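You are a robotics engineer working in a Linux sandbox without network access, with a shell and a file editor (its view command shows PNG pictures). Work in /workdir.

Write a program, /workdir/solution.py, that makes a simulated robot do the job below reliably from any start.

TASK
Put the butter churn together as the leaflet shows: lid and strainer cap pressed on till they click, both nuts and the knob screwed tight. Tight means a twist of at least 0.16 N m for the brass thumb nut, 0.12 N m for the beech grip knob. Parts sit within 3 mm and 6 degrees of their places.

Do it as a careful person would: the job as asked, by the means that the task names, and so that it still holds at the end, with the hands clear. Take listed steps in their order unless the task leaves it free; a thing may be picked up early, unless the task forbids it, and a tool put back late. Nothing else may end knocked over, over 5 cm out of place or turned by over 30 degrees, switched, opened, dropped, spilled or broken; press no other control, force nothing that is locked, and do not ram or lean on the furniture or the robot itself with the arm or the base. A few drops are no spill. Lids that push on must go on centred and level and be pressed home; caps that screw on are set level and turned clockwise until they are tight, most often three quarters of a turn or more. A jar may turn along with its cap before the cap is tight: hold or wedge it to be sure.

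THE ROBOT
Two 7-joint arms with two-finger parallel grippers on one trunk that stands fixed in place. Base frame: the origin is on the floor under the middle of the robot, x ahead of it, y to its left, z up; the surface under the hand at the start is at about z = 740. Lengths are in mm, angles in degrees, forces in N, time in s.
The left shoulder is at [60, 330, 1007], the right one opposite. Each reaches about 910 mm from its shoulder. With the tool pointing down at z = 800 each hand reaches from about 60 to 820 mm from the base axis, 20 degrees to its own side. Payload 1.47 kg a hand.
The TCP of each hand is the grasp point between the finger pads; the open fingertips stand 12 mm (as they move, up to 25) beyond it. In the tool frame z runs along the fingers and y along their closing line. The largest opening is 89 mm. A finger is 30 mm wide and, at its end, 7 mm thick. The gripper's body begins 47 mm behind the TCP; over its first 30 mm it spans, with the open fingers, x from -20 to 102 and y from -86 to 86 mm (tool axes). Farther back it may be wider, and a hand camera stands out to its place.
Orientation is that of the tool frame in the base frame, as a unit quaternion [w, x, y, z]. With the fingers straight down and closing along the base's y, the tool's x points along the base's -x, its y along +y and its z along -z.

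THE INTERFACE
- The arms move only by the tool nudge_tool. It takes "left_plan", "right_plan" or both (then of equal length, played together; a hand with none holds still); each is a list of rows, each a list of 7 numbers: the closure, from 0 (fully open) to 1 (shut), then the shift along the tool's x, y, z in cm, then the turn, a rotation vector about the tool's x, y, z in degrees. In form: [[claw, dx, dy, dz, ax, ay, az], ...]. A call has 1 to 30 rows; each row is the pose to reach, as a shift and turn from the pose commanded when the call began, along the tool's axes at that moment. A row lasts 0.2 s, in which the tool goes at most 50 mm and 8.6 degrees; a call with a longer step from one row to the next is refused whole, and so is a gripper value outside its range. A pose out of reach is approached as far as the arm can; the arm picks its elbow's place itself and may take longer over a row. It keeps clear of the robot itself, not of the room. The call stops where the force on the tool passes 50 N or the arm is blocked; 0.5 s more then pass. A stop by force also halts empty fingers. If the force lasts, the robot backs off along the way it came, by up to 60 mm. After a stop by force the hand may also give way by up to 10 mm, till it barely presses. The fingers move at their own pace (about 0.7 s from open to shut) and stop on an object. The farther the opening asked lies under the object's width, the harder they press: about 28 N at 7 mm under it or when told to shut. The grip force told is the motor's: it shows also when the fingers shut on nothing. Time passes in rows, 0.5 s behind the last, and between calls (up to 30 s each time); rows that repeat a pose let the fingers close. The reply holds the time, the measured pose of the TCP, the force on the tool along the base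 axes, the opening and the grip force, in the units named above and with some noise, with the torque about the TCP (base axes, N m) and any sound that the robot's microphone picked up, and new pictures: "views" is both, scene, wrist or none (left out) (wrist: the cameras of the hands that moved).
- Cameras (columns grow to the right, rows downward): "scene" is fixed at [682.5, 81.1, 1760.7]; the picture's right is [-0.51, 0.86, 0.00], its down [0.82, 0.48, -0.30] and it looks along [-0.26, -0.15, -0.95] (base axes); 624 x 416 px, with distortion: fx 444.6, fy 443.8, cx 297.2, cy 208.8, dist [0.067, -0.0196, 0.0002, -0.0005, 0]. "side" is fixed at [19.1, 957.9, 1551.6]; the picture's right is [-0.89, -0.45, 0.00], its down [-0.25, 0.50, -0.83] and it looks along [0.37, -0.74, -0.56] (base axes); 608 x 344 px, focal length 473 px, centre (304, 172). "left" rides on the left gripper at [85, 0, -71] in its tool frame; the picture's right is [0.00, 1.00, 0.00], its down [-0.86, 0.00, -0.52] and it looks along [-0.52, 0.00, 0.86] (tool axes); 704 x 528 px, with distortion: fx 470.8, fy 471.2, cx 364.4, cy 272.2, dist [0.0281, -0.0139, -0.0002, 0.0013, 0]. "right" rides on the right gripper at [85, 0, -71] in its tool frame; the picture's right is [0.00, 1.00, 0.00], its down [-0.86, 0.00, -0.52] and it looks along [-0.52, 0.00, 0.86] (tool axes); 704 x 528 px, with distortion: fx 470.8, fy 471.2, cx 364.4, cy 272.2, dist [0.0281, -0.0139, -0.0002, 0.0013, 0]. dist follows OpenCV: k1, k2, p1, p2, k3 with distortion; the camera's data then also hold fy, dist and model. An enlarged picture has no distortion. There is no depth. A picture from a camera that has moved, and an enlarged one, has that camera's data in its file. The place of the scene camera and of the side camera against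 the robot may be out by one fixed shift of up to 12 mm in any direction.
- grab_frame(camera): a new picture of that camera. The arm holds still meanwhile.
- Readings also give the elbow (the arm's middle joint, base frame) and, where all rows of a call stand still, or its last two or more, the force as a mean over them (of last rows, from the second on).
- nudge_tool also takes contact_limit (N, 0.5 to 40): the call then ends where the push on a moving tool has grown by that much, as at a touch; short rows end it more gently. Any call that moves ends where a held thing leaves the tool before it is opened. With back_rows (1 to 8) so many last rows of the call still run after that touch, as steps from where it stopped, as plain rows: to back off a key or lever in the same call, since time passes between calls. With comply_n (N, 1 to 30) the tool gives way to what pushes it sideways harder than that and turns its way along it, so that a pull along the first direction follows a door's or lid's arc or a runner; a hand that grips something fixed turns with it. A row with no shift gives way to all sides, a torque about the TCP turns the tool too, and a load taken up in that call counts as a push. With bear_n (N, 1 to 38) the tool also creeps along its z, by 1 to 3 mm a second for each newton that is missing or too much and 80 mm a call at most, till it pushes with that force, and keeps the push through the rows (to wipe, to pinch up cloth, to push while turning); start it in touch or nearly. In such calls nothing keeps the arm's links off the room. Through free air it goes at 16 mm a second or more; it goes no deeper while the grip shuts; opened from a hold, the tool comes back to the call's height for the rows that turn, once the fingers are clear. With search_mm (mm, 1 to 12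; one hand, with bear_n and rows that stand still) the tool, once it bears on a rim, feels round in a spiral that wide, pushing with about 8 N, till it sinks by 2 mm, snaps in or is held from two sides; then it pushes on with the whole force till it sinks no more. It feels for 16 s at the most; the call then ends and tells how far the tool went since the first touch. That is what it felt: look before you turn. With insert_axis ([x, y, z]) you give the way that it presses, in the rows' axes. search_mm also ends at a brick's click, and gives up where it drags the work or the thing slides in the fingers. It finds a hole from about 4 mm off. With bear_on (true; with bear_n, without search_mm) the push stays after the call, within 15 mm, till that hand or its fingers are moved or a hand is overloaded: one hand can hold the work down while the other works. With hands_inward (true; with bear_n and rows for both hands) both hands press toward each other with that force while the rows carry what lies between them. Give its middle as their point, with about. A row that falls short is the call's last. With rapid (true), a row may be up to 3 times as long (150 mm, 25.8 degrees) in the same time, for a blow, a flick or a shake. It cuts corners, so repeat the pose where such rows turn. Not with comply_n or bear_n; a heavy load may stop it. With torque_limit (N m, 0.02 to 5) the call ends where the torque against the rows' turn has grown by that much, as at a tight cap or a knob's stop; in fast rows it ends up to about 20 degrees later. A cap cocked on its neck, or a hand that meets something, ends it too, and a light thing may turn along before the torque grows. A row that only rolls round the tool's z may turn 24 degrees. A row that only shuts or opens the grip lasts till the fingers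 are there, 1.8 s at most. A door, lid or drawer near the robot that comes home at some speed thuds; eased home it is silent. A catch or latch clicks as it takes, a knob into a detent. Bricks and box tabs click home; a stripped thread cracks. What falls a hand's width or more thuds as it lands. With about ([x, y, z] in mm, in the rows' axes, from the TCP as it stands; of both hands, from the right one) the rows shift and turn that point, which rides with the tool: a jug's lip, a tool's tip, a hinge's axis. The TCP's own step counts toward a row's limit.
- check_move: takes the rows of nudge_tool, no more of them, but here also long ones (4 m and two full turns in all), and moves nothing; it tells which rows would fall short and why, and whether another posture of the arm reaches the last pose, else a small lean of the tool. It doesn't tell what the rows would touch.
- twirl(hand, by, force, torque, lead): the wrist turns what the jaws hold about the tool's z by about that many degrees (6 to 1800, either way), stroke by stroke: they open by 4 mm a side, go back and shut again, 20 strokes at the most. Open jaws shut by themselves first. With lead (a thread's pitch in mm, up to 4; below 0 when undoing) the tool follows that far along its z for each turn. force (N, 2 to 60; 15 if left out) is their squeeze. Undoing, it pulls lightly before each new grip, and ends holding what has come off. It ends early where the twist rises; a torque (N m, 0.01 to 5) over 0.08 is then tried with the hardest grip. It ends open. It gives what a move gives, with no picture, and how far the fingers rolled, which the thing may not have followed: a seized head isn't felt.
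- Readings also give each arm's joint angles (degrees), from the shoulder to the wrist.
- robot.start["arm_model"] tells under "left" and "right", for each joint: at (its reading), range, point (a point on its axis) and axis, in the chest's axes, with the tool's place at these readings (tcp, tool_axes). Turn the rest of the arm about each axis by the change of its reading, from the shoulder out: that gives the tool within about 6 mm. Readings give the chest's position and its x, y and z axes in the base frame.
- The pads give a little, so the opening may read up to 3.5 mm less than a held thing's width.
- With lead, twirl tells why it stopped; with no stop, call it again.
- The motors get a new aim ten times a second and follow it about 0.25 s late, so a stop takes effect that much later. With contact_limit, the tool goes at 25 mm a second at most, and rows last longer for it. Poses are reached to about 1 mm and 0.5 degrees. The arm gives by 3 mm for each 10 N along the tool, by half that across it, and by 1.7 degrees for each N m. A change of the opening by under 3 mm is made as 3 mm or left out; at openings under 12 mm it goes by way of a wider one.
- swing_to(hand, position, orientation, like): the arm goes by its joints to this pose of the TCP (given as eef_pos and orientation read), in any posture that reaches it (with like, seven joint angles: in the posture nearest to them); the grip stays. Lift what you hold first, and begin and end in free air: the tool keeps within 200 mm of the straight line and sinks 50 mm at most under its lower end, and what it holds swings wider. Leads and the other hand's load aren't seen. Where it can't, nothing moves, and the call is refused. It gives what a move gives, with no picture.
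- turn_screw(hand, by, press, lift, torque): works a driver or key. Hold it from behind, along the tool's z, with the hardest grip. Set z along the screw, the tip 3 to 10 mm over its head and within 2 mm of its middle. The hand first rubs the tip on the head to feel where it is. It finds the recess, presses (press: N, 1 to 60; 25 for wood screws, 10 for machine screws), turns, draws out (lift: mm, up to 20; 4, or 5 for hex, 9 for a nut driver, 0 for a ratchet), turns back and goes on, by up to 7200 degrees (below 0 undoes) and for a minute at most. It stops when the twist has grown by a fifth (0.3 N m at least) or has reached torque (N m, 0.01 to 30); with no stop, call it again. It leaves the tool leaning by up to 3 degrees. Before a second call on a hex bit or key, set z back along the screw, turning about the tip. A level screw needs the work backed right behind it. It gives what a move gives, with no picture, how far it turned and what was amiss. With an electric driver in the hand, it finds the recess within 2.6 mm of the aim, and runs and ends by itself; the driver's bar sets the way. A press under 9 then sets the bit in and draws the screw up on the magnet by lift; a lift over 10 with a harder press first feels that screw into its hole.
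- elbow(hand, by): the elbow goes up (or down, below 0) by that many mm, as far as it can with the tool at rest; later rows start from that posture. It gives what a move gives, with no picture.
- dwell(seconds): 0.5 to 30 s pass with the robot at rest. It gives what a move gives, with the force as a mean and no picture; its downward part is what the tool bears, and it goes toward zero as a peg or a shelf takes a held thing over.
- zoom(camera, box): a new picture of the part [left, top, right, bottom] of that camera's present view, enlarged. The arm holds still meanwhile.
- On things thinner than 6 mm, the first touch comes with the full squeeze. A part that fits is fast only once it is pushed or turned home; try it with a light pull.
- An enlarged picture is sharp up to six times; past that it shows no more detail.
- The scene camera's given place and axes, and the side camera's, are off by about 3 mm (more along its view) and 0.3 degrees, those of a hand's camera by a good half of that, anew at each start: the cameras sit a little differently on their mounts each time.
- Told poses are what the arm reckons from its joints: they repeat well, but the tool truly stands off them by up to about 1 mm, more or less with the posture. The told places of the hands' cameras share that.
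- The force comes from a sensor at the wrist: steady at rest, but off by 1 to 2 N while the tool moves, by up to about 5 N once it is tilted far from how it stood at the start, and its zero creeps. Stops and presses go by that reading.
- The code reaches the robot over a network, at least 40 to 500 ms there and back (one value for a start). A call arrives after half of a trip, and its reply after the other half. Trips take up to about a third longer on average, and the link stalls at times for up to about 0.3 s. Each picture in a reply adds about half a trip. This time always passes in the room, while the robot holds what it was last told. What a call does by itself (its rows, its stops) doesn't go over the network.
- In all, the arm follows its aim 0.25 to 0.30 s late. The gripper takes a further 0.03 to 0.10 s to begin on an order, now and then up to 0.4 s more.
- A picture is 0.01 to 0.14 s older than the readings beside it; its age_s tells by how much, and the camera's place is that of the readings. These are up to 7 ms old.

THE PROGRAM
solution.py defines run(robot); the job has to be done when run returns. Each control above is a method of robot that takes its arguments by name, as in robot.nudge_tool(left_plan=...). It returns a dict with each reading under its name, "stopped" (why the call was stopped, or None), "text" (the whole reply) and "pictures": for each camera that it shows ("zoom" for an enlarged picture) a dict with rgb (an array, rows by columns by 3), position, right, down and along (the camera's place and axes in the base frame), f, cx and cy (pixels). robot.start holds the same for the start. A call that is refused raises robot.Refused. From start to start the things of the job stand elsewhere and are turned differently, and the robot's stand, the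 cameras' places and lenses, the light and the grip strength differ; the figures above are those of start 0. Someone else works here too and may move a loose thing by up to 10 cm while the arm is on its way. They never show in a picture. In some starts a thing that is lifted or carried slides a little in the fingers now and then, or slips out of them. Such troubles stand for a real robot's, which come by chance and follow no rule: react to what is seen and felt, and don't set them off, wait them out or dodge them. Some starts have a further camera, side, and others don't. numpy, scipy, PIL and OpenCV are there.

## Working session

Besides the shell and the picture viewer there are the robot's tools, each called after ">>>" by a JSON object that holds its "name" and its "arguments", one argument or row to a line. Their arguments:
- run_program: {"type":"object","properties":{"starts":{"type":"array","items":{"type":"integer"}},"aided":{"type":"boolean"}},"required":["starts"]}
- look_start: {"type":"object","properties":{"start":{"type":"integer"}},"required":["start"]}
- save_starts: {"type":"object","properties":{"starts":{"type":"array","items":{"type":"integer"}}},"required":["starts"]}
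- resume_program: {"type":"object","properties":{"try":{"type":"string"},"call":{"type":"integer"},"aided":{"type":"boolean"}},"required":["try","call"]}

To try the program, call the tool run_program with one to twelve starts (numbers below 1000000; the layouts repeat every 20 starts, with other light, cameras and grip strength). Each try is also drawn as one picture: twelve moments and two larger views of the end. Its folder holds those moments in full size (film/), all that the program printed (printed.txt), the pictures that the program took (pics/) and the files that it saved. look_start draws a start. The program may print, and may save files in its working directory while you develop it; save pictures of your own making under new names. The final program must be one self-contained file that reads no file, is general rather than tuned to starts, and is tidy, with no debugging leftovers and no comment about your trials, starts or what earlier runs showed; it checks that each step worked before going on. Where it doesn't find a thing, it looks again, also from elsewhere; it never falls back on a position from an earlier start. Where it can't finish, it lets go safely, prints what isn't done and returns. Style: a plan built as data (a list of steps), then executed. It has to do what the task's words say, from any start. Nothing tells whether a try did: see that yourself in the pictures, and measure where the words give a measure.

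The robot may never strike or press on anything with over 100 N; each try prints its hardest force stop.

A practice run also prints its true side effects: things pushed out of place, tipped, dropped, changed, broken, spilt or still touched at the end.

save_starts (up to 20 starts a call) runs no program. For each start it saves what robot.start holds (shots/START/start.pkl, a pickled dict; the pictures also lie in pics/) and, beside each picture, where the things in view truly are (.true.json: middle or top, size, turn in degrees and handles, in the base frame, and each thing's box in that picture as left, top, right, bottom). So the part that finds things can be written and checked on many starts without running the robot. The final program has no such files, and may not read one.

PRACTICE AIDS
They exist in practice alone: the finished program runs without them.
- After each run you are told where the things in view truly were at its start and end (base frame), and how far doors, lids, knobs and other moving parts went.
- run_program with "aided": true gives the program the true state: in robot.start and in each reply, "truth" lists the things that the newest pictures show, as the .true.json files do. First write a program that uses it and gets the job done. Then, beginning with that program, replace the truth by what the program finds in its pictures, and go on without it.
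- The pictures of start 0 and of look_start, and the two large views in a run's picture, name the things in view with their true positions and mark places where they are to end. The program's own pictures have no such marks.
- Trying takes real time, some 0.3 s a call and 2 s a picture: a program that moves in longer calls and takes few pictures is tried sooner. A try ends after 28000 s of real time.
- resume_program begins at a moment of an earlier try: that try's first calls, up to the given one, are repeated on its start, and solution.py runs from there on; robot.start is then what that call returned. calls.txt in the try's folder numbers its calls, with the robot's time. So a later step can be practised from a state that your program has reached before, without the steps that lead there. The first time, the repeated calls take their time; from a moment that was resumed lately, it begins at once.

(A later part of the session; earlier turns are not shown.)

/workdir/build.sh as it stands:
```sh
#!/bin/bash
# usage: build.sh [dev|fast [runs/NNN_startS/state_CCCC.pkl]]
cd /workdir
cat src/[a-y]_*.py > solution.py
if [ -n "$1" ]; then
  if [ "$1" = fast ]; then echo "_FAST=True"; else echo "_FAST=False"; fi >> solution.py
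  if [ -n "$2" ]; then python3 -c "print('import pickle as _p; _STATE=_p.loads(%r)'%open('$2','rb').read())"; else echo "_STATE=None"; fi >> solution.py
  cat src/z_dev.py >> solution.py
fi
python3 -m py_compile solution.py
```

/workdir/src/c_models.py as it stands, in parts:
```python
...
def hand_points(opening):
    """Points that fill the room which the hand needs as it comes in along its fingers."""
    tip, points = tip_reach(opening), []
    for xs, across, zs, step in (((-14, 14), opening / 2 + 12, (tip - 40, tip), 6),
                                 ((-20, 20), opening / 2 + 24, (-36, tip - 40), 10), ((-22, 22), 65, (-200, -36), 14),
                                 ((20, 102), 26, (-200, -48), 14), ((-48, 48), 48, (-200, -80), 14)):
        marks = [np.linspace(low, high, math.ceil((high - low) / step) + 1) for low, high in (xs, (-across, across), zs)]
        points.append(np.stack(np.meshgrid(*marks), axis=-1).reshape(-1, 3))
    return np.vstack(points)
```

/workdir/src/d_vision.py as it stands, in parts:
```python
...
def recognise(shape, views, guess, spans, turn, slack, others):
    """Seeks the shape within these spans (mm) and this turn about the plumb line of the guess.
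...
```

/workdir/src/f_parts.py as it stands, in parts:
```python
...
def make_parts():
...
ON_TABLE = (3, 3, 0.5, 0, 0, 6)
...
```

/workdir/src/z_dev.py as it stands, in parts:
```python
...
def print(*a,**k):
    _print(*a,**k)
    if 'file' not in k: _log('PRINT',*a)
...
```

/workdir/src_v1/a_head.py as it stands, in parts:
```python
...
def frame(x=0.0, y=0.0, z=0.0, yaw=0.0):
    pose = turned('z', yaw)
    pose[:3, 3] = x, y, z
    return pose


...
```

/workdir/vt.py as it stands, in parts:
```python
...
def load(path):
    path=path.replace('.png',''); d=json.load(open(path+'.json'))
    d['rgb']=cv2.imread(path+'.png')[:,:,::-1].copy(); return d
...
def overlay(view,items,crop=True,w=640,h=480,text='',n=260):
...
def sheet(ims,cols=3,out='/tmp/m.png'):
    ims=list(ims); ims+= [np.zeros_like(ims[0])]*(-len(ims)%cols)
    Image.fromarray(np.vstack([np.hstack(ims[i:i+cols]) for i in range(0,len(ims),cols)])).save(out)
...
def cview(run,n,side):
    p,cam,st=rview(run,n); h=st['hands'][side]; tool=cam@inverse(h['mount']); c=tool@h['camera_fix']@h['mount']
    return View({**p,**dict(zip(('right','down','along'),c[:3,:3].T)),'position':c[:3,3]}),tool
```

```bash
cd /workdir && cat src/z_*.py; cat lg tr vt.py pk.py; cat /tmp/exp20.py
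```

```text
# ================= practice logging (not part of the final program)
import time as _time
np.set_printoptions(precision=1, suppress=True, linewidth=200)
_N={'glass churn jar':JAR,'beech dasher':DASHER,'brass washer':WASHER,'brass pinion':PINION,'crank wheel':WHEEL,'red bearing bar':BAR,'red churn lid':LID,'brass thumb nut':NUT,'white strainer cap':CAP,'beech grip knob':KNOB,'washer rest':REST,'dasher block':BLOCK,'leaflet':LEAFLET}
_S={'n':0,'truth':[],'clock':0,'score':0}
_LOG=open('log.txt','w')
def _log(*a): print('%4d %5.0f'%(_S['n'],_S['clock']),*a,file=_LOG,flush=True)
_print=print
def print(*a,**k):
    _print(*a,**k)
    if 'file' not in k: _log('PRINT',*a)
def _show(p): return None if p is None else np.array([*p[:3,3],yaw_of(p),tilt_of(p)])
def _truth(shape,pose):
    shape={id(LYING_PINION):PINION,id(LYING_NUT):NUT,id(UPTURNED_NUT):NUT,id(UPTURNED_CAP):CAP}.get(id(shape),shape)
    c=[t for t in _S['truth'] if _N.get(t['name']) is shape]
    if not c: return ''
    t=min(c,key=lambda t:norm(np.array(t['centre'][:2])-pose[:2,3]))
    off={id(LID):5.5,id(WHEEL):11.5}.get(id(shape),0); a=np.radians(t['yaw'])
    return 'TRUE %s'%np.array([t['centre'][0]-off*np.cos(a),t['centre'][1]-off*np.sin(a),t['foot_top_z'][0],t['yaw'],t['tilt']])
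_call=Hand.call
_TQ=[]
def _c(self,control,**a):
    r=_call(self,control,**a); _S['n']+=1; _S['clock']=r.get('clock',_S['clock'])
    _TQ.append(r.get(self.side+'_wrist_torque',[0,0,0])[2])
    t=r.get('truth')
    if t and r.get('pictures'): _S['truth']=t['things'] if isinstance(t,dict) else t
    if r.get(self.side+'_gripper_force',0)>5: _S['F']=r[self.side+'_gripper_force']
    extra=[l[:200] for l in r['text'].split('\n') if l.startswith('heard') or 'reach' in l or 'search' in l or 'felt' in l]
    if r['stopped'] and 'held thing' in r['stopped'] and self.load: _log('SLIP',self.load.name,self.stance,control)
    if r['stopped'] or extra or control=='swing_to' or 'search_mm' in a: _log('   ',self.side,control,[k for k in a if 'plan' not in k],(r['stopped'] or '')[:60],extra,self.stance,'F',self.reading('ft_force'),'w',self.opening,'J',self.reading('joint angles').round())
    return r
Hand.call=_c
_bf=best_fit
def best_fit(shape,fits):
    _S['score']=max([f[1] for f in fits],default=0); _S['best']=max(fits,key=lambda f:f[1],default=(None,0))[0]; return _bf(shape,fits)
_sight=Bench.sight
def _s(self,hand,part,guess,*a,**k):
    p=_sight(self,hand,part,guess,*a,**k)
    _log('  sight' if p is not None else '  MISS ',part.name,'%.2f'%_S['score'],_show(_S['best']),'guess',_show(guess),_truth(part.shape,guess)); return p
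Bench.sight=_s
_cg=Job.check_grip
def _g(self,hand):
    g=hand.grip.copy(); part=hand.load
    try: _cg(self,hand)
    finally:
        b=_S['best']
        if b is not None:
            d=inverse(hand.pose)@b; at=np.array(hand.grasp.at)
            _log('  grip',part.name,'%.2f'%_S['score'],'d',apply(d,at)-apply(g,at),Rotation.from_matrix(d[:3,:3]@g[:3,:3].T).as_rotvec(degrees=True),'at',apply(g,at),'SLID' if not np.allclose(g,hand.grip) else '','w',hand.opening,'F',hand.reading('gripper_force'),_show(b),_truth(part.shape,b))
Job.check_grip=_g
def _wrap(cls,name,after=None):
    f=getattr(cls,name)
    def w(self,*a,**k):
        r=f(self,*a,**k); _log(' ',name,after(self,r,*a)); return r
    setattr(cls,name,w)
_wrap(Hand,'calibrate',lambda s,r:(s.side,r,round(_S['score'],2),s.camera_fix[:3,3]))
_cgr=Job.choose_grasp
def _cgr2(self,hand,part,place):
    r=_cgr(self,hand,part,place)
    if part is not hand.load: _log('  choose',part.name,'tilt',part.posture.tilt,'grasp',part.posture.grasps.index(r[0]),r[1],round(float(r[2]),1))
    return r
Job.choose_grasp=_cgr2
_wrap(Job,'free_spot',lambda s,r,h:r)
_rec=recognise
def recognise(shape,*a):
    f=_rec(shape,*a); _S.setdefault('rec',[]).append(max([x[1] for x in f],default=0)); return f
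_idf=Bench.identify
def _idf2(self,hand,part,place,*a):
    _S['rec']=[]; r=_idf(self,hand,part,place,*a)
    _log('  found' if r else '  none ',part.name,' '.join('%.2f'%x for x in _S['rec']),_show(part.pose if r else place),_truth(part.shape,place) if r else ''); return r
Bench.identify=_idf2
_wrap(Job,'lower_onto',lambda s,r,h,p:(p.name,r,'off',(h.pose@h.grip)[:3,3]-s.seat_pose(p)[:3,3],h.stance,h.reading('ft_force')))
_wrap(Job,'tighten',lambda s,r,h,*a:(round(float(r),2),'F',_S.get('F'),' '.join('%d'%(100*q) for q in _TQ[-24:])))
_wrap(Job,'hold_churn',lambda s,r,h:(h.opening,h.reading('ft_force'),h.reading('joint angles').round()))
_go=Hand.go
def _gg(self,goal,*a,**k):
    _S['depth']=_S.get('depth',0)+1
    if _S['depth']>1: _log('   SHORT',self.side,'goal',goal,'at',self.stance,'J',self.reading('joint angles').round(),self.readings['text'][:150].replace('\n',' | '))
    try: return _go(self,goal,*a,**k)
    finally: _S['depth']-=1
Hand.go=_gg
import pickle as _pk, glob as _gl
def _save(job,index):
    st={'index':index,'n':_S['n'],'parts':{k:(p.pose,p.mounted,p.clicks,p.postures.index(p.posture),p.fallen) for k,p in job.parts.items()},
        'hands':{k:{a:(getattr(h,a) if a!='load' else h.load and h.load.name) for a in ('closure','drift','camera_fix','yaw_offset','mount','lens_pose','load','grip','clicks')} for k,h in job.hands.items()},
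        'lens':{k:h.lens and (h.lens.eye,h.lens.matrix,h.lens.focal,h.lens.size) for k,h in job.hands.items()},'readings':{k:v for k,v in job.hands['left'].readings.items() if k.startswith(('left_','right_'))}}
    _pk.dump(st,open('state_%04d.pkl'%_S['n'],'wb'))
def _step(f,index):
    def w(self,*a):
        _log('STEP',f.__name__,a); _save(self,index); return f(self,*a)
    w.__name__=f.__name__; return w
PLAN[:]=[(_step(s[0],i),*s[1:]) for i,s in enumerate(PLAN) if not(_FAST and s[0].__name__=='screw_tight') and (not _STATE or i>=_STATE['index'])]
if _STATE:
    _init=Bench.__init__
    def _i(self,robot):
        robot.start={**_STATE['readings'],**robot.start}
        _init(self,robot); _S['n']=_STATE['n']
        for k,(pose,m,c,*x) in _STATE['parts'].items():
            p=self.parts[k]; p.pose,p.mounted,p.clicks=pose,m,c
            if x: p.posture,p.fallen=p.postures[x[0]],x[1]
        for k,d in _STATE['hands'].items():
            h=self.hands[k]; h.__dict__.update(d); h.load=h.load and self.parts[h.load]
            if _STATE['lens'][k]:
                h.lens=View.__new__(View); h.lens.eye,h.lens.matrix,h.lens.focal,h.lens.size=_STATE['lens'][k]
    Bench.__init__=_i
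#!/bin/bash
sed 's/guess \[[^]]*\]//; s/stopped in row [0-9]* ([a-z]* hand): //; s/the force on the tool chan[a-z ]*/touch/; s/array//g; s/  */ /g; s/\[ /[/g; s/nudge_tool //' runs/$1*/log.txt | cut -c1-${2:-210}
#!/bin/bash
# short list of the notable lines of the runs that begin with $1
for d in runs/$1*; do r=$(basename $d); echo == $r; ./lg $r 400 | awk '/STEP survey \(.left/{q=1} /STEP/&&!/survey/{p=1} p' | grep -E "SLID|SLIP|MISS|PRINT|SHORT|thud|search_mm|False${2:+|$2}" | sed 's/F \[.*w / w /; s/ at \[[^]]*\]//; s/ J \[.*//; s/TRUE.*//; s/\[.bear_n., .search_mm., .insert_axis.\]/search/' | cut -c1-${4:-125} | head -${3:-14}; done
import json,glob,os,sys,time
exec(''.join(open('/workdir/src/'+f).read() for f in ('a_head.py','b_shape.py','c_models.py','d_vision.py')))
SHAPES={k:globals()[k.upper()] for k in 'jar dasher lid washer pinion wheel bar nut cap knob block rest leaflet'.split()}
np.set_printoptions(precision=2,suppress=True,linewidth=170)
from PIL import Image,ImageDraw
def load(path):
    path=path.replace('.png',''); d=json.load(open(path+'.json'))
    d['rgb']=cv2.imread(path+'.png')[:,:,::-1].copy(); return d
NAMES={'glass churn jar':'jar','beech dasher':'dasher','brass washer':'washer','brass pinion':'pinion','crank wheel':'wheel','red bearing bar':'bar','red churn lid':'lid','brass thumb nut':'nut','white strainer cap':'cap','beech grip knob':'knob','washer rest':'rest','dasher block':'block','leaflet':'leaflet'}
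def tpose(t):
    k=NAMES[t['name']]; off={'lid':5.5,'wheel':11.5}.get(k,0); a=np.radians(t['yaw'])
    return k,frame(t['centre'][0]-off*np.cos(a),t['centre'][1]-off*np.sin(a),t['foot_top_z'][0],t['yaw'])
def truths(path):
    d=json.load(open(path.replace('.png','')+'.true.json')); d=d['things'] if isinstance(d,dict) else d
    return [tpose(t) for t in d if t['name'] in NAMES]
def overlay(view,items,crop=True,w=640,h=480,text='',n=260):
    im=np.clip(view.rgb,0,255).astype(np.uint8); allp=[]
    for it in items:
        shape,pose=it[:2]; others=it[2] if len(it)>2 else ()
        _,px,nr=view.edge_points(shape,pose,n,others); allp.append(px)
    P=np.vstack(allp); P=P[view.shows(P)] if view.shows(P).any() else np.array([[0,0],view.size])
    lo,hi=(P.min(0)-10,P.max(0)+10) if crop else (np.zeros(2),view.size)
    s=min(w/(hi-lo)[0],h/(hi-lo)[1]); c=(lo+hi)/2
    M=np.array([[s,0,w/2-s*c[0]],[0,s,h/2-s*c[1]]]); out=cv2.warpAffine(im,M,(w,h),flags=cv2.INTER_CUBIC)
    for px,col in zip(allp,[(0,255,0),(0,255,255),(255,0,255),(255,255,0)]*9):
        for p in px@M[:,:2].T+M[:,2]:
            if abs(p).max()<5000: cv2.circle(out,(int(p[0]*16),int(p[1]*16)),14,col,-1,cv2.LINE_AA,4)
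    cv2.putText(out,text,(4,16),0,0.5,(255,255,0),1,cv2.LINE_AA); return out
def sheet(ims,cols=3,out='/tmp/m.png'):
    ims=list(ims); ims+= [np.zeros_like(ims[0])]*(-len(ims)%cols)
    Image.fromarray(np.vstack([np.hstack(ims[i:i+cols]) for i in range(0,len(ims),cols)])).save(out)
def show(p): return np.array([*p[:3,3],yaw_of(p),tilt_of(p)])
import pickle
from pk import pic
def rview(run,n):
    """calibrated view and tool pose for call n of a run"""
    d=glob.glob('/workdir/runs/%s*'%run)[0]; st=pickle.load(open(sorted(glob.glob(d+'/state_*.pkl'))[-1],'rb'))
    f=pic(run,n); p=load(f); AX=('right','down','along')
    cam=frame(*p['position']); cam[:3,:3]=Rotation.from_matrix(np.transpose([p[a] for a in AX])).as_matrix()
    side=p.get('of') or p.get('camera')
    return p,cam,st
def cview(run,n,side):
    p,cam,st=rview(run,n); h=st['hands'][side]; tool=cam@inverse(h['mount']); c=tool@h['camera_fix']@h['mount']
    return View({**p,**dict(zip(('right','down','along'),c[:3,:3].T)),'position':c[:3,3]}),tool
import sys,glob,re
# pk.py RUN call call ... -> picture files of these calls
def pic(run,n):
    d=glob.glob('/workdir/runs/%s*'%run)[0]
    calls=[l.split() for l in open(d+'/calls.txt')]
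    k=sum(1 for c in calls if c[0].isdigit() and int(c[0])<=n and c[3] in('zoom','grab_frame'))
    fs=[f for f in sorted(glob.glob(d+'/pics/*.png'),key=lambda f:int(f.split('/')[-1].split('_')[0])) if not f.split('/')[-1].startswith('000')]
    return fs[k-1]
if __name__=='__main__':
    a=sys.argv[1:]; run=None
    for x in a:
        if '_' in x: run=x
        else: print(pic(run,int(x)))

import pickle as _pk2, random as _rnd
def _drop(self,name):
    part=self.parts[name]; hand=self.hands[part.side]
    self.take(hand,part)
    st=hand.stance
    h=_rnd.choice([60,120,200,260])
    jar=self.parts['jar'].pose[:3,3]
    goal=st.copy(); goal[2]=hand.stance[2]-(apply(hand.pose@hand.grip,part.shape.corners)[:,2].min()-TABLE-h)
    hand.go(goal)
    hand.load=hand.grip=None
    hand.closure=max(0,1-(hand.opening+10)/FULL_OPENING)
    v=_rnd.choice([0,8,20]); a=_rnd.uniform(0,6.28); w=_rnd.choice([0,3])
    hand.play([[v*k*math.cos(a),v*k*math.sin(a),0,0,w*k,0] for k in (1,2,3,4)])
    hand.call('dwell',seconds=4)
    r=hand.call('grab_frame',camera='scene')
    _log('DROP',name,'h',h,'v',v*5,'from',st[:2],_truth(part.shape,frame(*st[:3])))
    part.pose=None
    hand.rise()
def _data(self,side):
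    hand=self.hands[side]; hand.set_opening(89); out=[]
    r=hand.call('grab_frame',camera='scene')
    for lookout in LOOKOUTS[:3]:
        hand.travel(np.array(lookout) * (1, hand.outward, 1, hand.outward, 1))
        v=hand.overview(); T=list(_S['truth']); out.append(('over',_S['n'],side,T))
        for t in T:
            if _N.get(t['name']) in (None,JAR,LEAFLET,BLOCK,REST) or t['centre'][1]*hand.outward<-30 or lookout is LOOKOUTS[2]: continue
            sh=_N[t['name']]; p=frame(*t['centre'])@frame(*-sh.middle)
            if not v.shows(v.project(np.array(t['centre'],float)),20): continue
            hand.close_up(sh,p,14); out.append(('zoom',_S['n'],side,t))
    _pk2.dump(out,open('drops_%s.pkl'%side,'wb')); _save(self,0)
_rnd.seed()
PLAN[2:]=[(_step(_drop,2),n) for n in ('washer','pinion','first nut','second nut','bearing bar','crank wheel','strainer cap','knob','lid','dasher')]+[(_data,'left'),(_data,'right')]
_co=Job.carry_out
def _co2(self,action,subject,*d):
    hand = self.hands[subject if subject in self.hands else self.parts[subject].side]
    try:
        self.other_hand(hand).park(); action(self,subject,*d)
    except Trouble as t:
        print('Trouble',t); self.come_clear()
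    return True
Job.carry_out=_co2
```

```bash
cd /workdir && python3 - <<'E'
s=open('src/c_models.py').read()
s=s.replace("""        marks = [np.linspace(low, high, math.ceil((high - low) / step) + 1) for low, high in (xs, (-across, across), zs)]
""","""        marks = [np.linspace(low, high, math.ceil((high - low) / step) + 1)
                 for low, high in (xs, (-across, across), zs)]
""")
open('src/c_models.py','w').write(s)
E
./build.sh dev
```

```text
(no output)
```

>>> {"name": "run_program", "arguments": {
  "starts": [108],
  "aided": true
}}

```text
start 108: the program ran to its end; ended at 1185 s after 653 calls; force stops 0; side effects: none; picture: runs/040_start108/film.png
truly, at the start (base frame, mm): glass churn jar middle [477.0, 34.0, 811.0], turned -81.0 degrees; beech dasher middle [430.0, 229.0, 828.0], turned -98.0 degrees; brass washer middle [639.0, -344.0, 755.0], turned -65.0 degrees; brass pinion middle [435.0, -122.0, 748.0], turned -71.0 degrees; crank wheel middle [610.0, -169.0, 795.0], turned -59.0 degrees; red bearing bar middle [514.0, -129.0, 749.0], turned -10.0 degrees; red churn lid middle [596.0, 190.0, 786.0], turned -80.0 degrees; brass thumb nut middle [508.0, -265.0, 748.0], turned -73.0 degrees; brass thumb nut middle [483.0, -354.0, 748.0], turned -121.0 degrees; white strainer cap middle [534.0, 296.0, 748.0], turned -78.0 degrees; beech grip knob middle [585.0, 322.0, 768.0], turned -99.0 degrees; dasher block middle [430.0, 229.0, 753.0], turned -118.0 degrees; washer rest middle [639.0, -344.0, 747.0], turned -65.0 degrees
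truly, at the end (base frame, mm): glass churn jar middle [476.0, 34.0, 811.0], turned -83.0 degrees; beech dasher middle [476.0, 34.0, 830.0], turned -91.0 degrees; brass washer middle [476.0, 34.0, 892.0], turned 1.0 degrees; brass pinion middle [476.0, 34.0, 901.0], turned -1.0 degrees; crank wheel middle [476.0, -33.0, 925.0], turned 1.0 degrees; red bearing bar middle [476.0, -19.0, 951.0], turned 90.0 degrees; red churn lid middle [476.0, 29.0, 917.0], turned -90.0 degrees; brass thumb nut middle [452.0, -19.0, 960.0], turned -66.0 degrees; brass thumb nut middle [500.0, -19.0, 960.0], turned 157.0 degrees; white strainer cap middle [441.0, 48.0, 895.0], turned 40.0 degrees; beech grip knob middle [488.0, 68.0, 914.0], turned 26.0 degrees; dasher block middle [429.0, 229.0, 753.0], turned -118.0 degrees; washer rest middle [639.0, -344.0, 747.0], turned -65.0 degrees
The churn is put together.
```

```bash
cd /workdir && ./lg 040_start108 170 | grep -v "touch \[\]" | head -150
```

```text
 8 18 STEP survey ('right',)
 12 25 calibrate ('right', True, 0.83, ([0.2, 0.4, 1.4]))
 15 27 found leaflet 0.70 [837.4 -39.2 740. -97.2 0. ] 
 16 27 found crank wheel 0.79 [606.9 -160.8 740.1 -58.9 0. ] TRUE [604.1 -159.1 740. -59. 0. ]
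 17 27 found bearing bar 0.91 [516.6 -130.6 739.9 170.2 0. ] TRUE [514. -129. 740. -10. 0.]
 18 27 found rest 0.63 [643. -346.4 740.2 114.6 0. ] 
 19 27 found washer 0.82 [642.9 -346.5 754.3 114.2 0. ] TRUE [639. -344. 754. -65. 0.]
 20 27 none pinion 0.14 [510. -268. 740. 0. 0.] 
 21 27 none pinion 0.17 [486. -356. 740. 0. 0.] 
 22 27 found pinion 0.83 [437.1 -123.2 740. 19.4 0. ] TRUE [435. -122. 740. -71. 0.]
 23 27 found first nut 0.83 [510.9 -267.1 740.2 0.2 0. ] TRUE [508. -265. 740. -73. 0.]
 24 27 found second nut 0.86 [485.9 -355.4 740.2 -0.2 0. ] TRUE [483. -354. 740. -121. 0.]
 26 43 STEP survey ('left',)
 30 51 calibrate ('left', True, 0.82, ([0.1, -1.5, -1.8]))
 33 52 found jar 0.45 [475.8 32.7 740.2 1.2 0. ] TRUE [477. 34. 740. -81. 0.]
 34 52 found block 0.65 [429.9 228.1 739.8 62. 0. ] TRUE [430. 229. 740. -118. 0.]
 35 52 found dasher 0.72 [429.9 228.2 745.9 82. 0. ] TRUE [430. 229. 746. -98. 0.]
 36 52 found lid 0.86 [594.9 193.4 740. -80. 0. ] TRUE [595. 195.4 740. -80. 0. ]
 37 52 found knob 0.82 [585. 320.8 740.3 1.9 0. ] TRUE [585. 322. 740. -99. 0.]
 38 52 found strainer cap 0.97 [533.7 295.1 740.2 0.8 0. ] TRUE [534. 296. 740. -78. 0.]
 39 59 STEP put_on ('dasher',)
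 39 59 choose dasher tilt 0 grasp 0 (90, 0) 18.0
 43 67 sight dasher 0.79 [431.9 228.5 746.3 82. 0. ] TRUE [430. 229. 746. -98. 0.]
 46 72 sight dasher 0.82 [432.1 228.5 747.7 82. 0. ] TRUE [430. 229. 746. -98. 0.]
 52 81 grip dasher 0.87 d [-0.1 0. -0.1] [-0. 0.1 0.2] at [0.7 0. 24.3] w 6.7 F 22.0 [477. 32.5 903.9 91.1 0.4] TRUE [475. 33. 901. -89. 1.]
 53 81 sight jar 0.51 [478.5 33.5 740.1 1.1 0. ] TRUE [477. 34. 740. -81. 0.]
 56 93 left ['contact_limit'] touch[] [478.3 33.3 919. 181.3 0.2] F [0.2 0.2 0. ] w 6.7 J [15. 11. 22. 112. -5. 57. 40.]
 57 93 grip dasher 0.73 d [-0.3 -0. -0.3] [0.1 -0.3 0.1] at [0.7 0. 24.3] SLID w 6.7 F 22.0 [478.3 33.5 750. 91.2 0.1] TRUE [477. 34. 748. -89. 0.]
 57 93 lower_onto ('dasher', True, 'off', ([-0.2, 0. , 1.9]), ([478.1, 33.6, 919. , 181.3, 0.2]), ([0.2, 0.2, 0. ]))
 61 98 sight jar 0.46 [477.7 33.4 741. 1.1 0. ] TRUE [477. 34. 740. -81. 0.]
 62 98 sight dasher 0.84 [478.1 33.4 750. 90.9 0. ] TRUE [477. 34. 748. -89. 0.]
 63 100 STEP put_on ('lid',)
 63 100 choose lid tilt 0 grasp 0 (270, 0) 18.0
 68 108 sight lid 0.84 [596.9 194.5 740.8 -80.4 0. ] TRUE [595. 195.4 740. -80. 0. ]
 71 113 sight lid 0.81 [596.8 194.5 741.1 -80.3 0. ] TRUE [595. 195.4 740. -80. 0. ]
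 77 122 grip lid 0.87 d [0.1 0. -0.2] [-0.1 0. 0.1] at [-1.1 0. 25.6] w 25.9 F 22.0 [477.8 152.8 953.8 -89. 0.1] TRUE [476.9 153.5 952. -89. 0. ]
 78 122 sight jar 0.46 [478. 33.7 741.2 0.9 0. ] TRUE [477. 34. 740. -81. 0.]
 82 136 left ['contact_limit'] touch[] [479.8 -19.7 950.3 180.8 0.3] F [-0.4 -0.1 -1.8] w 25.9 J [21. 16. 22. 101. -7. 64. 45.]
 83 136 grip lid 0.85 d [0.1 0. -0.2] [0. 0. 0.1] at [-1.1 0. 25.6] w 25.9 F 21.6 [478.3 33.5 872.8 -89.3 0.2] TRUE [476.9 34.5 871. -89. 0. ]
 83 136 lower_onto ('lid', True, 'off', ([0.2, -0.2, 1.5]), ([479.7, -19.6, 950.2, 180.7, 0.2]), ([-0.4, -0.1, -1.8]))
 87 141 sight jar 0.34 [480.2 30.5 741.1 1. 0. ] TRUE [477. 34. 740. -81. 0.]
 88 141 sight lid 0.43 [480.2 31.9 875.6 -89.2 0.1] TRUE [476.9 34.5 871. -89. 0. ]
 89 143 STEP press_home ('lid', 16, 19.5, 360)
 95 157 left ['contact_limit'] touch[] [480.7 30.7 917.1 270.8 -0.1] F [-0.3 0.3 0.7] w 15.7 J [24. 12. 12. 111. -3. 58. 128.]
 101 163 left [] ['heard: snap'] [481. 30.7 916.2 270.8 -0.2] F [-5.1 4. 15.2] w 16.8 J [24. 12. 12. 111. -3. 57. 128.]
 104 167 sight jar 0.52 [476.9 34.8 741. 0.7 0. ] TRUE [477. 34. 740. -81. 0.]
 105 167 sight lid 0.86 [476.9 34.4 871.4 -89.4 0.2] TRUE [476.9 34.5 870. -89. 0. ]
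 109 176 STEP put_on ('washer',)
 109 176 choose washer tilt 0 grasp 0 (90, 0) 18.0
 112 181 sight washer 0.82 [639.4 -342.9 753.8 114. 0. ] TRUE [639. -344. 754. -65. 0.]
 115 185 sight washer 0.86 [639. -343. 753.2 114. 0. ] TRUE [639. -344. 754. -65. 0.]
 121 196 grip washer 0.90 d [0. 0.1 -0. ] [0. -0.2 0. ] at [-0.7 -0. 26. ] w 23.2 F 21.9 [476. 33.2 958.7 -179.1 0.3] TRUE [477. 32. 960. 2. 0.]
 122 196 sight lid 0.85 [476.1 34.1 869.8 -89.3 0.2] TRUE [476.9 34.5 870. -89. 0. ]
 125 205 right ['contact_limit'] touch[] [475.9 34.9 914.9 -89.4 -0.3] F [-0.1 -0.4 1.2] w 23.2 J [46. 19. -6. 102. 2. 60. -51.]
 126 205 grip washer 0.82 d [0.1 0.1 -0. ] [0. -0.1 -0. ] at [-0.7 -0. 26. ] w 23.2 F 21.9 [475.7 34.2 891. -179.6 0.7] TRUE [477. 33. 892. 2. 1.]
 126 205 lower_onto ('washer', True, 'off', ([-0.4, 0. , 1.7]), ([475.7, 35. , 914.4, -89.4, -0.3]), ([-0.1, -0.4, 1.2]))
 130 209 sight lid 0.91 [476.1 34.6 869.9 -89. 0. ] TRUE [476.9 34.5 870. -89. 0. ]
 131 209 sight washer 0.79 [475.9 34.2 889.2 -179.3 0.2] TRUE [477. 33. 890. 2. 0.]
 132 212 STEP put_on ('pinion',)
 132 212 choose pinion tilt 0 grasp 0 (180, 0) 18.0
 137 220 sight pinion 0.93 [435. -120. 739.7 19.4 0. ] TRUE [435. -122. 740. -71. 0.]
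 140 225 sight pinion 0.87 [435.3 -119.9 740.2 19.4 0. ] TRUE [435. -122. 740. -71. 0.]
 146 235 grip pinion 0.80 d [-0.1 0.1 -0.1] [0. -0.1 -0. ] at [-0.1 0. 24.2] w 23.2 F 21.9 [475.2 33.3 957.5 91.1 0.4] TRUE [476. 31. 958. 1. 0.]
 147 235 sight lid 0.85 [476.2 34.3 869.8 -89.3 0. ] TRUE [476.9 34.5 870. -89. 0. ]
 150 244 right ['contact_limit'] touch[] [476. 35.2 921.4 -89.5 -0.1] F [0. 1.1 0.9] w 23.2 J [46. 18. -6. 101. 2. 60. -51.]
 151 244 grip pinion 0.73 d [-0. 0.1 -0.1] [0. -0.1 0. ] at [-0.1 0. 24.2] w 23.2 F 21.5 [476.1 34.5 892.8 90.7 0.2] TRUE [477. 33. 893. 1. 0.]
 151 244 lower_onto ('pinion', True, 'off', ([-0.2, 0.3, 0.3]), ([476. , 34.8, 920.9, -89.4, -0.2]), ([0. , 1.1, 0.9]))
 155 249 sight lid 0.86 [476.1 34.4 870. -88.9 0. ] TRUE [476.9 34.5 870. -89. 0. ]
 156 249 sight pinion 0.93 [476.2 34.7 893.6 90.7 0. ] TRUE [477. 33. 893. 1. 0.]
 157 251 STEP put_on ('crank wheel',)
 157 251 choose crank wheel tilt 0 grasp 0 (0, 0) 18.0
 162 259 sight crank wheel 0.82 [603.3 -159.2 739.3 -58.8 0. ] TRUE [604.1 -159.1 740. -59. 0. ]
 165 265 sight crank wheel 0.77 [603.3 -159.1 738.7 -58.8 0. ] TRUE [604.1 -159.1 740. -59. 0. ]
 171 276 grip crank wheel 0.82 d [0.2 0. 0.1] [0.1 -0.1 0. ] at [0.4 -0. 26.3] w 15.7 F 21.8 [531.9 22.2 999. -144.7 89.9] TRUE [532. -47.1 937. 75. 90. ]
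 172 276 sight lid 0.63 [474. 35. 868.7 -88.6 0. ] TRUE [476.9 34.5 870. -89. 0. ]
 175 285 right ['contact_limit'] touch[] [476.7 -59.9 906. -88.8 90. ] F [-3.2 1.1 1.3] w 15.7 J [4. 26. -1. 129. 92. 90. -155.]
 176 285 grip crank wheel 0.55 d [0.2 -0. 0. ] [0.1 -0.1 0. ] at [0.4 -0. 26.3] w 15.7 F 22.3 [474.5 22.1 934.9 2.6 90. ] TRUE [470.6 -42.8 872. 43. 90. ]
 176 285 lower_onto ('crank wheel', True, 'off', ([0.3, 0. , -1. ]), ([476.6, -60.2, 905.7, -88.7, 90.1]), ([-3.2, 1.1, 1.3]))
 180 290 sight lid 0.60 [473.5 35.7 868.7 -88. 0. ] TRUE [476.9 34.5 870. -89. 0. ]
 181 290 sight crank wheel 0.69 [474.4 22.4 934.5 -79.6 89.5] TRUE [467.5 -35.6 873. 3. 90. ]
 182 292 STEP put_on ('bearing bar',)
 182 292 choose bearing bar tilt 0 grasp 0 (270, -15) 17.9
 188 306 sight bearing bar 0.98 [513.9 -129.5 739.1 170.1 0. ] TRUE [514. -129. 740. -10. 0.]
 191 311 sight bearing bar 0.94 [513.8 -129.3 738.7 170. 0. ] TRUE [514. -129. 740. -10. 0.]
 197 322 grip bearing bar 0.93 d [0.1 0.1 -0. ] [-0. 0.2 -0.2] at [0.3 0. 28.4] w 25.9 F 22.0 [475.3 -17.6 1006.3 -87.9 0.1] TRUE [475. -18. 1006. 92. 0.]
 198 322 sight lid 0.84 [476.9 34. 870.3 -89. 0. ] TRUE [476.9 34.5 870. -89. 0. ]
 201 331 right ['contact_limit'] touch[] [485.3 -18.9 973.6 -179. -14.6] F [0.2 -0.3 1.1] w 25.9 J [-99. -40. 110. 85. 40. 96. 9.]
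 202 331 grip bearing bar 0.72 d [-0.2 0.1 -0.3] [0. -0.4 -0. ] at [0.3 0. 28.4] w 25.9 F 22.0 [478.4 -19.1 941.8 -89. 0. ] TRUE [479. -20. 942. 91. 0.]
 202 331 lower_onto ('bearing bar', True, 'off', ([0.7, 0. , -0.8]), ([485.3, -18.9, 973.6, -179. , -14.5]), ([0.2, -0.3, 1.1]))
 206 336 sight lid 0.92 [476.8 34.2 870.5 -89. 0. ] TRUE [476.9 34.5 870. -89. 0. ]
 207 336 sight bearing bar 0.86 [478.3 -18.9 941.5 -88.9 0.2] TRUE [478. -19. 942. 91. 0.]
 212 345 STEP put_on ('first nut',)
 212 345 choose first nut tilt 0 grasp 0 (210, 0) 18.0
 215 349 sight first nut 0.91 [508.3 -263.4 740.2 0.1 0. ] TRUE [508. -265. 740. -73. 0.]
 218 354 sight first nut 0.81 [507.6 -263.6 739. 0.1 0. ] TRUE [508. -265. 740. -73. 0.]
 224 363 grip first nut 0.97 d [0.2 0. -0.4] [-0. -0.4 0. ] at [-0.4 0. 26.2] w 22.4 F 22.2 [453.5 -20.6 1007.6 16.1 0.6] TRUE [454. -22. 1008. -58. 0.]
 225 363 sight lid 0.73 [476.7 35. 870.8 -88.9 0. ] TRUE [476.9 34.5 870. -89. 0. ]
 228 370 right ['contact_limit'] touch[] [453.5 -18.5 987. -133.8 -0.4] F [-0.1 -0.6 0.8] w 22.4 J [-29. 17. 74. 107. -17. 70. 5.]
 229 370 grip first nut 0.97 d [0.2 0.1 -0.3] [-0. -0.3 -0. ] at [-0.4 0. 26.2] w 22.4 F 21.8 [453. -18.8 957.2 16.1 0.3] TRUE [454. -20. 958. -58. 0.]
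 229 370 lower_onto ('first nut', True, 'off', ([-0.9, -0.4, 4.2]), ([453.2, -18.6, 987.2, -133.9, -0.3]), ([-0.1, -0.6, 0.8]))
 233 375 sight lid 0.74 [476.4 35. 870.7 -88.9 0. ] TRUE [476.9 33.5 870. -89. 0. ]
 234 375 sight first nut 0.89 [453.5 -18.6 957.6 16.1 0.2] TRUE [454. -20. 958. -58. 0.]
 238 382 STEP screw_tight ('first nut', Screw(width=22.6, height=11.3, deeper=6.5, twist=0.16))
 242 390 sight lid 0.86 [476.9 33.8 869.9 -89.1 0. ] TRUE [476.9 33.5 870. -89. 0. ]
 245 397 hold_churn (5.6, ([0.7, 0.2, 0. ]), ([19., 4., -3., 130., 62., 50., 63.]))
 248 401 sight lid 0.65 [476.7 34.3 870.1 -88.8 0. ] TRUE [476.9 33.5 870. -89. 0. ]
 249 401 sight first nut 0.83 [454. -19.2 957.4 16.2 0.3] TRUE [454. -20. 958. -58. 0.]
 282 495 right ['torque_limit'] the torque grew by the amount [] [452.9 -19.6 987.9 -99.6 -0. ] F [0.4 0.1 0.5] w 22.1 J [-77. -13. 110. 107. 13. 69. -52.]
 365 604 tighten (0.19, 'F', 21.3, '10 17 -1 -1 -1 1 8 4 0 -2 10 14 15 12 11 10 9 4 3 -2 7 17 -1 -1')
 370 611 sight lid 0.85 [476.2 33.9 869.8 -90. 0. ] TRUE [476. 33.5 870. -90. 0. ]
 371 611 sight first nut 0.84 [452.4 -19.2 951.4 15. 0.3] TRUE [452. -20. 952. -66. 0.]
 378 627 STEP put_on ('second nut',)
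 378 627 choose second nut tilt 0 grasp 0 (210, 0) 18.0
 381 631 sight second nut 0.92 [483.2 -351.8 739.9 -0.1 0. ] TRUE [483. -354. 740. -121. 0.]
 384 635 sight second nut 0.84 [482.6 -352.1 738.7 -0.1 0. ] TRUE [483. -354. 740. -121. 0.]
 390 646 grip second nut 0.98 d [0.3 0.1 -0.3] [0. -0.6 -0. ] at [-0.5 -0. 26.2] w 22.7 F 21.6 [501.4 -19.3 1007.3 -75.3 0.8] TRUE [501. -21. 1008. 164. 0.]
 391 646 sight lid 0.82 [476.7 34.7 870.9 -90. 0. ] TRUE [476. 33.5 870. -90. 0. ]
 394 652 right ['contact_limit'] touch[] [501.1 -18.4 987.2 -225.1 -0.5] F [-0.3 -0.1 0.7] w 22.7 J [-14. 21. 58. 98. -18. 72. 93.]
 395 652 grip second nut 1.00 d [0.2 0.1 -0.3] [0. -0.3 -0. ] at [-0.5 -0. 26.2] w 22.7 F 21.7 [500.6 -18. 957. -75. 0.5] TRUE [500. -20. 958. 164. 0.]
 395 652 lower_onto ('second nut', True, 'off', ([-0.2, 0.5, 3.9]), ([501. , -18.4, 986.9, -225.2, -0.4]), ([-0.3, -0.1, 0.7]))
 399 657 sight lid 0.80 [477. 34.7 871. -90.1 0. ] TRUE [476. 33.5 870. -90. 0. ]
 400 657 sight second nut 0.93 [501.1 -18.3 957.4 -75.2 0.5] TRUE [500. -20. 958. 164. 0.]
 404 665 STEP screw_tight ('second nut', Screw(width=22.6, height=11.3, deeper=6.5, twist=0.16))
 408 672 sight lid 0.86 [476.5 33.8 869.8 -90.2 0. ] TRUE [476. 33.5 870. -90. 0. ]
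 411 679 hold_churn (5.6, ([0.5, 0.6, 0. ]), ([17., 4., -1., 129., 61., 51., 64.]))
 414 683 sight lid 0.58 [476.4 35. 869.8 -90.3 0. ] TRUE [476. 33.5 870. -90. 0. ]
 415 683 sight second nut 0.81 [500.6 -18.1 957.2 -75.4 0.4] TRUE [500. -20. 958. 164. 0.]
 448 776 right ['torque_limit'] the torque grew by the amount [] [500.8 -17.7 987.7 -61.4 0. ] F [-0.1 0.3 0.3] w 22.4 J [-24. 31. 75. 97. -31. 76. -62.]
 491 834 tighten (0.22, 'F', 21.8, '6 7 -1 0 0 -2 14 14 9 9 12 8 7 2 -4 8 15 22 14 14 12 5 0 0')
 496 841 sight lid 0.87 [476.2 35.1 870.1 -90.2 0. ] TRUE [476. 33.5 870. -90. 0. ]
 497 841 sight second nut 0.81 [500.3 -18. 951.4 -75.3 0.5] TRUE [500. -20. 952. 157. 0.]
 500 848 STEP put_on ('strainer cap',)
 500 848 choose strainer cap tilt 0 grasp 0 (180, 0) 16.8
 505 857 sight strainer cap 0.98 [535.1 295.8 740.9 1.3 0. ] TRUE [534. 296. 740. -78. 0.]
 508 862 sight strainer cap 0.96 [535.3 295.8 741.4 1.2 0. ] TRUE [534. 296. 740. -78. 0.]
 514 873 grip strainer cap 0.98 d [-0.1 0.1 0.1] [-0. -0. -0.] at [-0.1 0. 24.8] w 22.7 F 21.7 [440.8 48.8 939.6 119.7 0.5] TRUE [441. 48. 938. 41. 1.]
 515 873 sight lid 0.95 [476.2 33.5 871.1 -90.6 0. ] TRUE [476. 33.5 870. -90. 0. ]
 518 880 left ['contact_limit'] touch[] [441.4 47.9 920.3 299.1 0. ] F [0.2 0.3 -0.1] w 22.7 J [21. 4. 16. 121. -1. 56. 157.]
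 519 880 grip strainer cap 1.01 d [-0.2 0.1 0.1] [-0. -0. -0.] at [-0.1 0. 24.8] w 22.7 F 22.2 [441.4 47.7 889.4 119. 0.6] TRUE [442. 47. 888. 40. 1.]
 519 880 lower_onto ('strainer cap', True, 'off', ([0.1, -0.2, 1.4]), ([441.1, 47.8, 920.2, 299. , -0. ]), ([0.2, 0.3, -0.1]))
 523 885 sight lid 0.95 [476.2 33.4 871.3 -90.8 0. ] TRUE [476. 33.5 870. -90. 0. ]
 524 885 sight strainer cap 0.98 [441.3 47.6 889.1 119.1 0.2] TRUE [442. 47. 888. 40. 0.]
 525 887 STEP press_home ('strainer cap', 0, 16, 385)
 528 894 left ['contact_limit'] touch[] [441.1 47.9 929.4 294.3 -0.1] F [-0.4 0.4 0.7] w 0.0 J [20. 3. 16. 120. -1. 57. 152.]
 535 901 left [] ['heard: snap'] [442. 47.9 928. 294.3 0.1] F [-4.5 4.1 16.3] w 0.0 J [21. 4. 16. 120. -2. 57. 152.]
 538 905 sight lid 0.95 [476.4 33.3 871. -90.5 0. ] TRUE [477. 33.5 870. -90. 0. ]
 539 905 sight strainer cap 0.99 [441.5 47.5 887.7 119.5 0.2] TRUE [442. 47. 887. 40. 0.]
 540 907 STEP put_on ('knob',)
 540 907 choose knob tilt 0 grasp 0 (150, 0) 18.0
 545 917 sight knob 0.88 [586.4 321.4 741. 2.4 0. ] TRUE [585. 322. 740. -99. 0.]
```

```bash
cd /workdir && python3 - <<'E'
import pickle,glob
for s in (3,4,5,6):
    for side in ('left','right'):
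        try: d=pickle.load(open(f'runs/037_start{s}/drops_{side}.pkl','rb'))
        except Exception as e: print(s,side,e); continue
        for k in d:
            if k[0]=='zoom':
                t=k[3]; print(s,side,k[1],t['name'],[round(x) for x in t['centre']],'yaw',t['yaw'],'tilt',t['tilt'],t['foot_top_z'])
E
grep -h "SLIP" runs/*/log.txt | head -20; grep -l "slipped" runs/*/log.txt
```

```text
3 left 203 beech dasher [393, 185, 828] yaw -78.0 tilt 0 [746.0, 910.0]
3 left 204 red churn lid [626, 210, 786] yaw -80.0 tilt 0 [740.0, 833.0]
3 left 205 white strainer cap [491, 370, 748] yaw -30.0 tilt 180 [740.0, 757.0]
3 left 206 beech grip knob [484, 212, 753] yaw -6.0 tilt 80 [729.0, 777.0]
3 left 211 beech dasher [393, 185, 828] yaw -78.0 tilt 0 [746.0, 910.0]
3 left 212 red churn lid [626, 210, 786] yaw -80.0 tilt 0 [740.0, 833.0]
3 left 213 white strainer cap [491, 370, 748] yaw -30.0 tilt 180 [740.0, 757.0]
3 left 214 beech grip knob [484, 212, 753] yaw -6.0 tilt 80 [729.0, 777.0]
3 right 225 brass washer [584, -302, 741] yaw 135.0 tilt 180 [740.0, 743.0]
3 right 226 brass pinion [359, -81, 748] yaw 93.0 tilt 180 [740.0, 756.0]
3 right 227 crank wheel [627, -148, 795] yaw -110.0 tilt 0 [740.0, 851.0]
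3 right 228 red bearing bar [548, -126, 749] yaw 29.0 tilt 0 [740.0, 759.0]
3 right 229 brass thumb nut [480, -278, 748] yaw -123.0 tilt 0 [740.0, 757.0]
3 right 230 brass thumb nut [529, -274, 748] yaw -86.0 tilt 0 [740.0, 757.0]
3 right 235 brass washer [584, -302, 741] yaw 135.0 tilt 180 [740.0, 743.0]
3 right 236 brass pinion [359, -81, 748] yaw 93.0 tilt 180 [740.0, 756.0]
3 right 237 crank wheel [627, -148, 795] yaw -110.0 tilt 0 [740.0, 851.0]
3 right 238 red bearing bar [548, -126, 749] yaw 29.0 tilt 0 [740.0, 759.0]
3 right 239 brass thumb nut [480, -278, 748] yaw -123.0 tilt 0 [740.0, 757.0]
3 right 240 brass thumb nut [529, -274, 748] yaw -86.0 tilt 0 [740.0, 757.0]
4 left 200 beech dasher [376, 219, 828] yaw -80.0 tilt 3 [743.0, 913.0]
4 left 201 red churn lid [634, 213, 801] yaw -135.0 tilt 90 [740.0, 862.0]
4 left 202 white strainer cap [444, 256, 748] yaw 13.0 tilt 180 [740.0, 757.0]
4 left 203 beech grip knob [407, 329, 768] yaw -93.0 tilt 0 [740.0, 795.0]
4 left 208 beech dasher [376, 219, 828] yaw -80.0 tilt 3 [743.0, 913.0]
4 left 209 red churn lid [634, 213, 801] yaw -135.0 tilt 90 [740.0, 862.0]
4 left 210 white strainer cap [444, 256, 748] yaw 13.0 tilt 180 [740.0, 757.0]
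4 left 211 beech grip knob [407, 329, 768] yaw -93.0 tilt 0 [740.0, 795.0]
4 right 222 brass washer [609, -258, 755] yaw -106.0 tilt 0 [754.0, 757.0]
4 right 223 brass pinion [515, -66, 748] yaw -100.0 tilt 0 [740.0, 756.0]
4 right 224 crank wheel [552, -149, 795] yaw -113.0 tilt 0 [740.0, 851.0]
4 right 225 red bearing bar [389, -166, 749] yaw 43.0 tilt 0 [740.0, 759.0]
4 right 226 brass thumb nut [468, -246, 748] yaw -119.0 tilt 0 [740.0, 757.0]
4 right 227 brass thumb nut [457, -267, 748] yaw -104.0 tilt 0 [740.0, 757.0]
4 right 232 brass washer [609, -258, 755] yaw -106.0 tilt 0 [754.0, 757.0]
4 right 233 brass pinion [515, -66, 748] yaw -100.0 tilt 0 [740.0, 756.0]
4 right 234 crank wheel [552, -149, 795] yaw -113.0 tilt 0 [740.0, 851.0]
4 right 235 red bearing bar [389, -166, 749] yaw 43.0 tilt 0 [740.0, 759.0]
4 right 236 brass thumb nut [468, -246, 748] yaw -119.0 tilt 0 [740.0, 757.0]
4 right 237 brass thumb nut [457, -267, 748] yaw -104.0 tilt 0 [740.0, 757.0]
5 left 210 beech dasher [443, 157, 828] yaw -76.0 tilt 0 [746.0, 910.0]
5 left 211 red churn lid [596, 242, 786] yaw -98.0 tilt 0 [740.0, 833.0]
5 left 212 white strainer cap [429, 301, 748] yaw -107.0 tilt 0 [740.0, 757.0]
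5 left 213 beech grip knob [603, 363, 768] yaw -81.0 tilt 0 [740.0, 795.0]
5 left 218 beech dasher [443, 157, 828] yaw -76.0 tilt 0 [746.0, 910.0]
5 left 219 red churn lid [596, 242, 786] yaw -98.0 tilt 0 [740.0, 833.0]
5 left 220 white strainer cap [429, 301, 748] yaw -107.0 tilt 0 [740.0, 757.0]
5 left 221 beech grip knob [603, 363, 768] yaw -81.0 tilt 0 [740.0, 795.0]
5 right 232 brass washer [621, -280, 747] yaw 65.0 tilt 180 [746.0, 749.0]
5 right 233 brass pinion [511, -147, 748] yaw -21.0 tilt 180 [740.0, 756.0]
5 right 234 crank wheel [628, -144, 795] yaw -68.0 tilt 0 [740.0, 851.0]
5 right 235 red bearing bar [538, -141, 749] yaw 6.0 tilt 0 [740.0, 759.0]
5 right 236 brass thumb nut [451, -192, 748] yaw -118.0 tilt 0 [740.0, 757.0]
5 right 237 brass thumb nut [528, -255, 748] yaw -109.0 tilt 0 [740.0, 757.0]
5 right 242 brass washer [621, -280, 747] yaw 65.0 tilt 180 [746.0, 749.0]
5 right 243 brass pinion [511, -147, 748] yaw -21.0 tilt 180 [740.0, 756.0]
5 right 244 crank wheel [628, -144, 795] yaw -68.0 tilt 0 [740.0, 851.0]
5 right 245 red bearing bar [538, -141, 749] yaw 6.0 tilt 0 [740.0, 759.0]
5 right 246 brass thumb nut [451, -192, 748] yaw -118.0 tilt 0 [740.0, 757.0]
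5 right 247 brass thumb nut [528, -255, 748] yaw -109.0 tilt 0 [740.0, 757.0]
6 left 210 beech dasher [412, 182, 828] yaw -34.0 tilt 0 [746.0, 910.0]
6 left 211 brass pinion [432, 9, 752] yaw -39.0 tilt 90 [736.0, 767.0]
6 left 212 red churn lid [611, 233, 786] yaw -115.0 tilt 0 [740.0, 833.0]
6 left 213 white strainer cap [436, 360, 748] yaw -103.0 tilt 0 [740.0, 757.0]
6 left 214 beech grip knob [584, 373, 768] yaw -66.0 tilt 0 [740.0, 795.0]
6 left 219 beech dasher [412, 182, 828] yaw -34.0 tilt 0 [746.0, 910.0]
6 left 220 brass pinion [432, 9, 752] yaw -39.0 tilt 90 [736.0, 767.0]
6 left 221 red churn lid [611, 233, 786] yaw -115.0 tilt 0 [740.0, 833.0]
6 left 222 white strainer cap [436, 360, 748] yaw -103.0 tilt 0 [740.0, 757.0]
6 left 223 beech grip knob [584, 373, 768] yaw -66.0 tilt 0 [740.0, 795.0]
6 right 235 brass washer [738, -186, 741] yaw -91.0 tilt 0 [740.0, 743.0]
6 right 236 brass pinion [432, 9, 752] yaw -39.0 tilt 90 [736.0, 767.0]
6 right 237 crank wheel [620, -201, 795] yaw -75.0 tilt 0 [740.0, 851.0]
6 right 238 red bearing bar [384, -225, 749] yaw 21.0 tilt 0 [740.0, 759.0]
6 right 239 brass thumb nut [386, -156, 748] yaw -62.0 tilt 0 [740.0, 757.0]
6 right 240 brass thumb nut [543, -350, 748] yaw -126.0 tilt 0 [740.0, 757.0]
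6 right 245 brass pinion [432, 9, 752] yaw -39.0 tilt 90 [736.0, 767.0]
6 right 246 crank wheel [620, -201, 795] yaw -75.0 tilt 0 [740.0, 851.0]
6 right 247 red bearing bar [384, -225, 749] yaw 21.0 tilt 0 [740.0, 759.0]
6 right 248 brass thumb nut [386, -156, 748] yaw -62.0 tilt 0 [740.0, 757.0]
6 right 249 brass thumb nut [543, -350, 748] yaw -126.0 tilt 0 [740.0, 757.0]
 321   545 SLIP second nut [ 512.4 -130.9 1085.5 -162.2   -0.2] nudge_tool
 126   247 SLIP crank wheel [ 633.7 -192.3 1082.1  -94.4   -0.1] nudge_tool
runs/030_start103/log.txt
runs/034_start110/log.txt
runs/035_start112/log.txt
runs/037_start3/log.txt
```

```bash
cd /workdir && cat > /tmp/t1.py <<'E'
exec(open('vt.py').read())
exec(''.join(open('src/'+f).read() for f in ('e_hand.py','f_parts.py')))
P=make_parts()
ims=[]
for run,n,side,name,xy in [('037_start3',205,'left','strainer cap',(491,370)),('037_start3',213,'left','strainer cap',(491,370)),('037_start4',202,'left','strainer cap',(444,256)),('037_start5',212,'left','strainer cap',(429,301)),('037_start6',221+1,'left','strainer cap',(436,360)),
   ('037_start3',206,'left','knob',(484,212)),('037_start3',214,'left','knob',(484,212)),('037_start4',203,'left','knob',(407,329)),
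   ('037_start6',211,'left','pinion',(432,9)),('037_start6',236,'right','pinion',(432,9)),('037_start3',226,'right','pinion',(359,-81)),('037_start3',229,'right','first nut',(480,-278))]:
    v,tool=cview(run,n,side); part=P[name]; res=[]
    for po in part.postures:
        t=time.time()
        f=recognise(po.shape,[v],frame(*xy,740)@po.pose,(10,10,0),180,ON_TABLE,[])
        p,s=max(f,key=lambda x:x[1]); res.append((s+po.bonus,s,po,p))
    print(run,n,name,[(r[2].tilt,round(r[1],2)) for r in res])
    b=max(res,key=lambda r:r[0])
    ims.append(overlay(v,[(b[2].shape,b[3])],w=400,h=300,text=f'{name} {b[2].tilt} {b[1]:.2f}',n=120))
sheet(ims,4)
E
python3 /tmp/t1.py
```

```text
037_start3 205 strainer cap [(0, 0.95), (180, 0.86), (90, 0.57)]
037_start3 213 strainer cap [(0, 0.94), (180, 0.86), (90, 0.46)]
037_start4 202 strainer cap [(0, 0.94), (180, 0.91), (90, 0.42)]
037_start5 212 strainer cap [(0, 0.19), (180, 0.14), (90, 0.27)]
037_start6 222 strainer cap [(0, 0.05), (180, 0.04), (90, 0.05)]
037_start3 206 knob [(0, 0.22), (80, 0.82)]
037_start3 214 knob [(0, 0.19), (80, 0.77)]
037_start4 203 knob [(0, 0.84), (80, 0.24)]
037_start6 211 pinion [(0, 0.24), (90, 0.67)]
037_start6 236 pinion [(0, 0.21), (90, 0.57)]
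037_start3 226 pinion [(0, 0.85), (90, 0.26)]
037_start3 229 first nut [(0, 0.86), (180, 0.43), (90, 0.4)]
```

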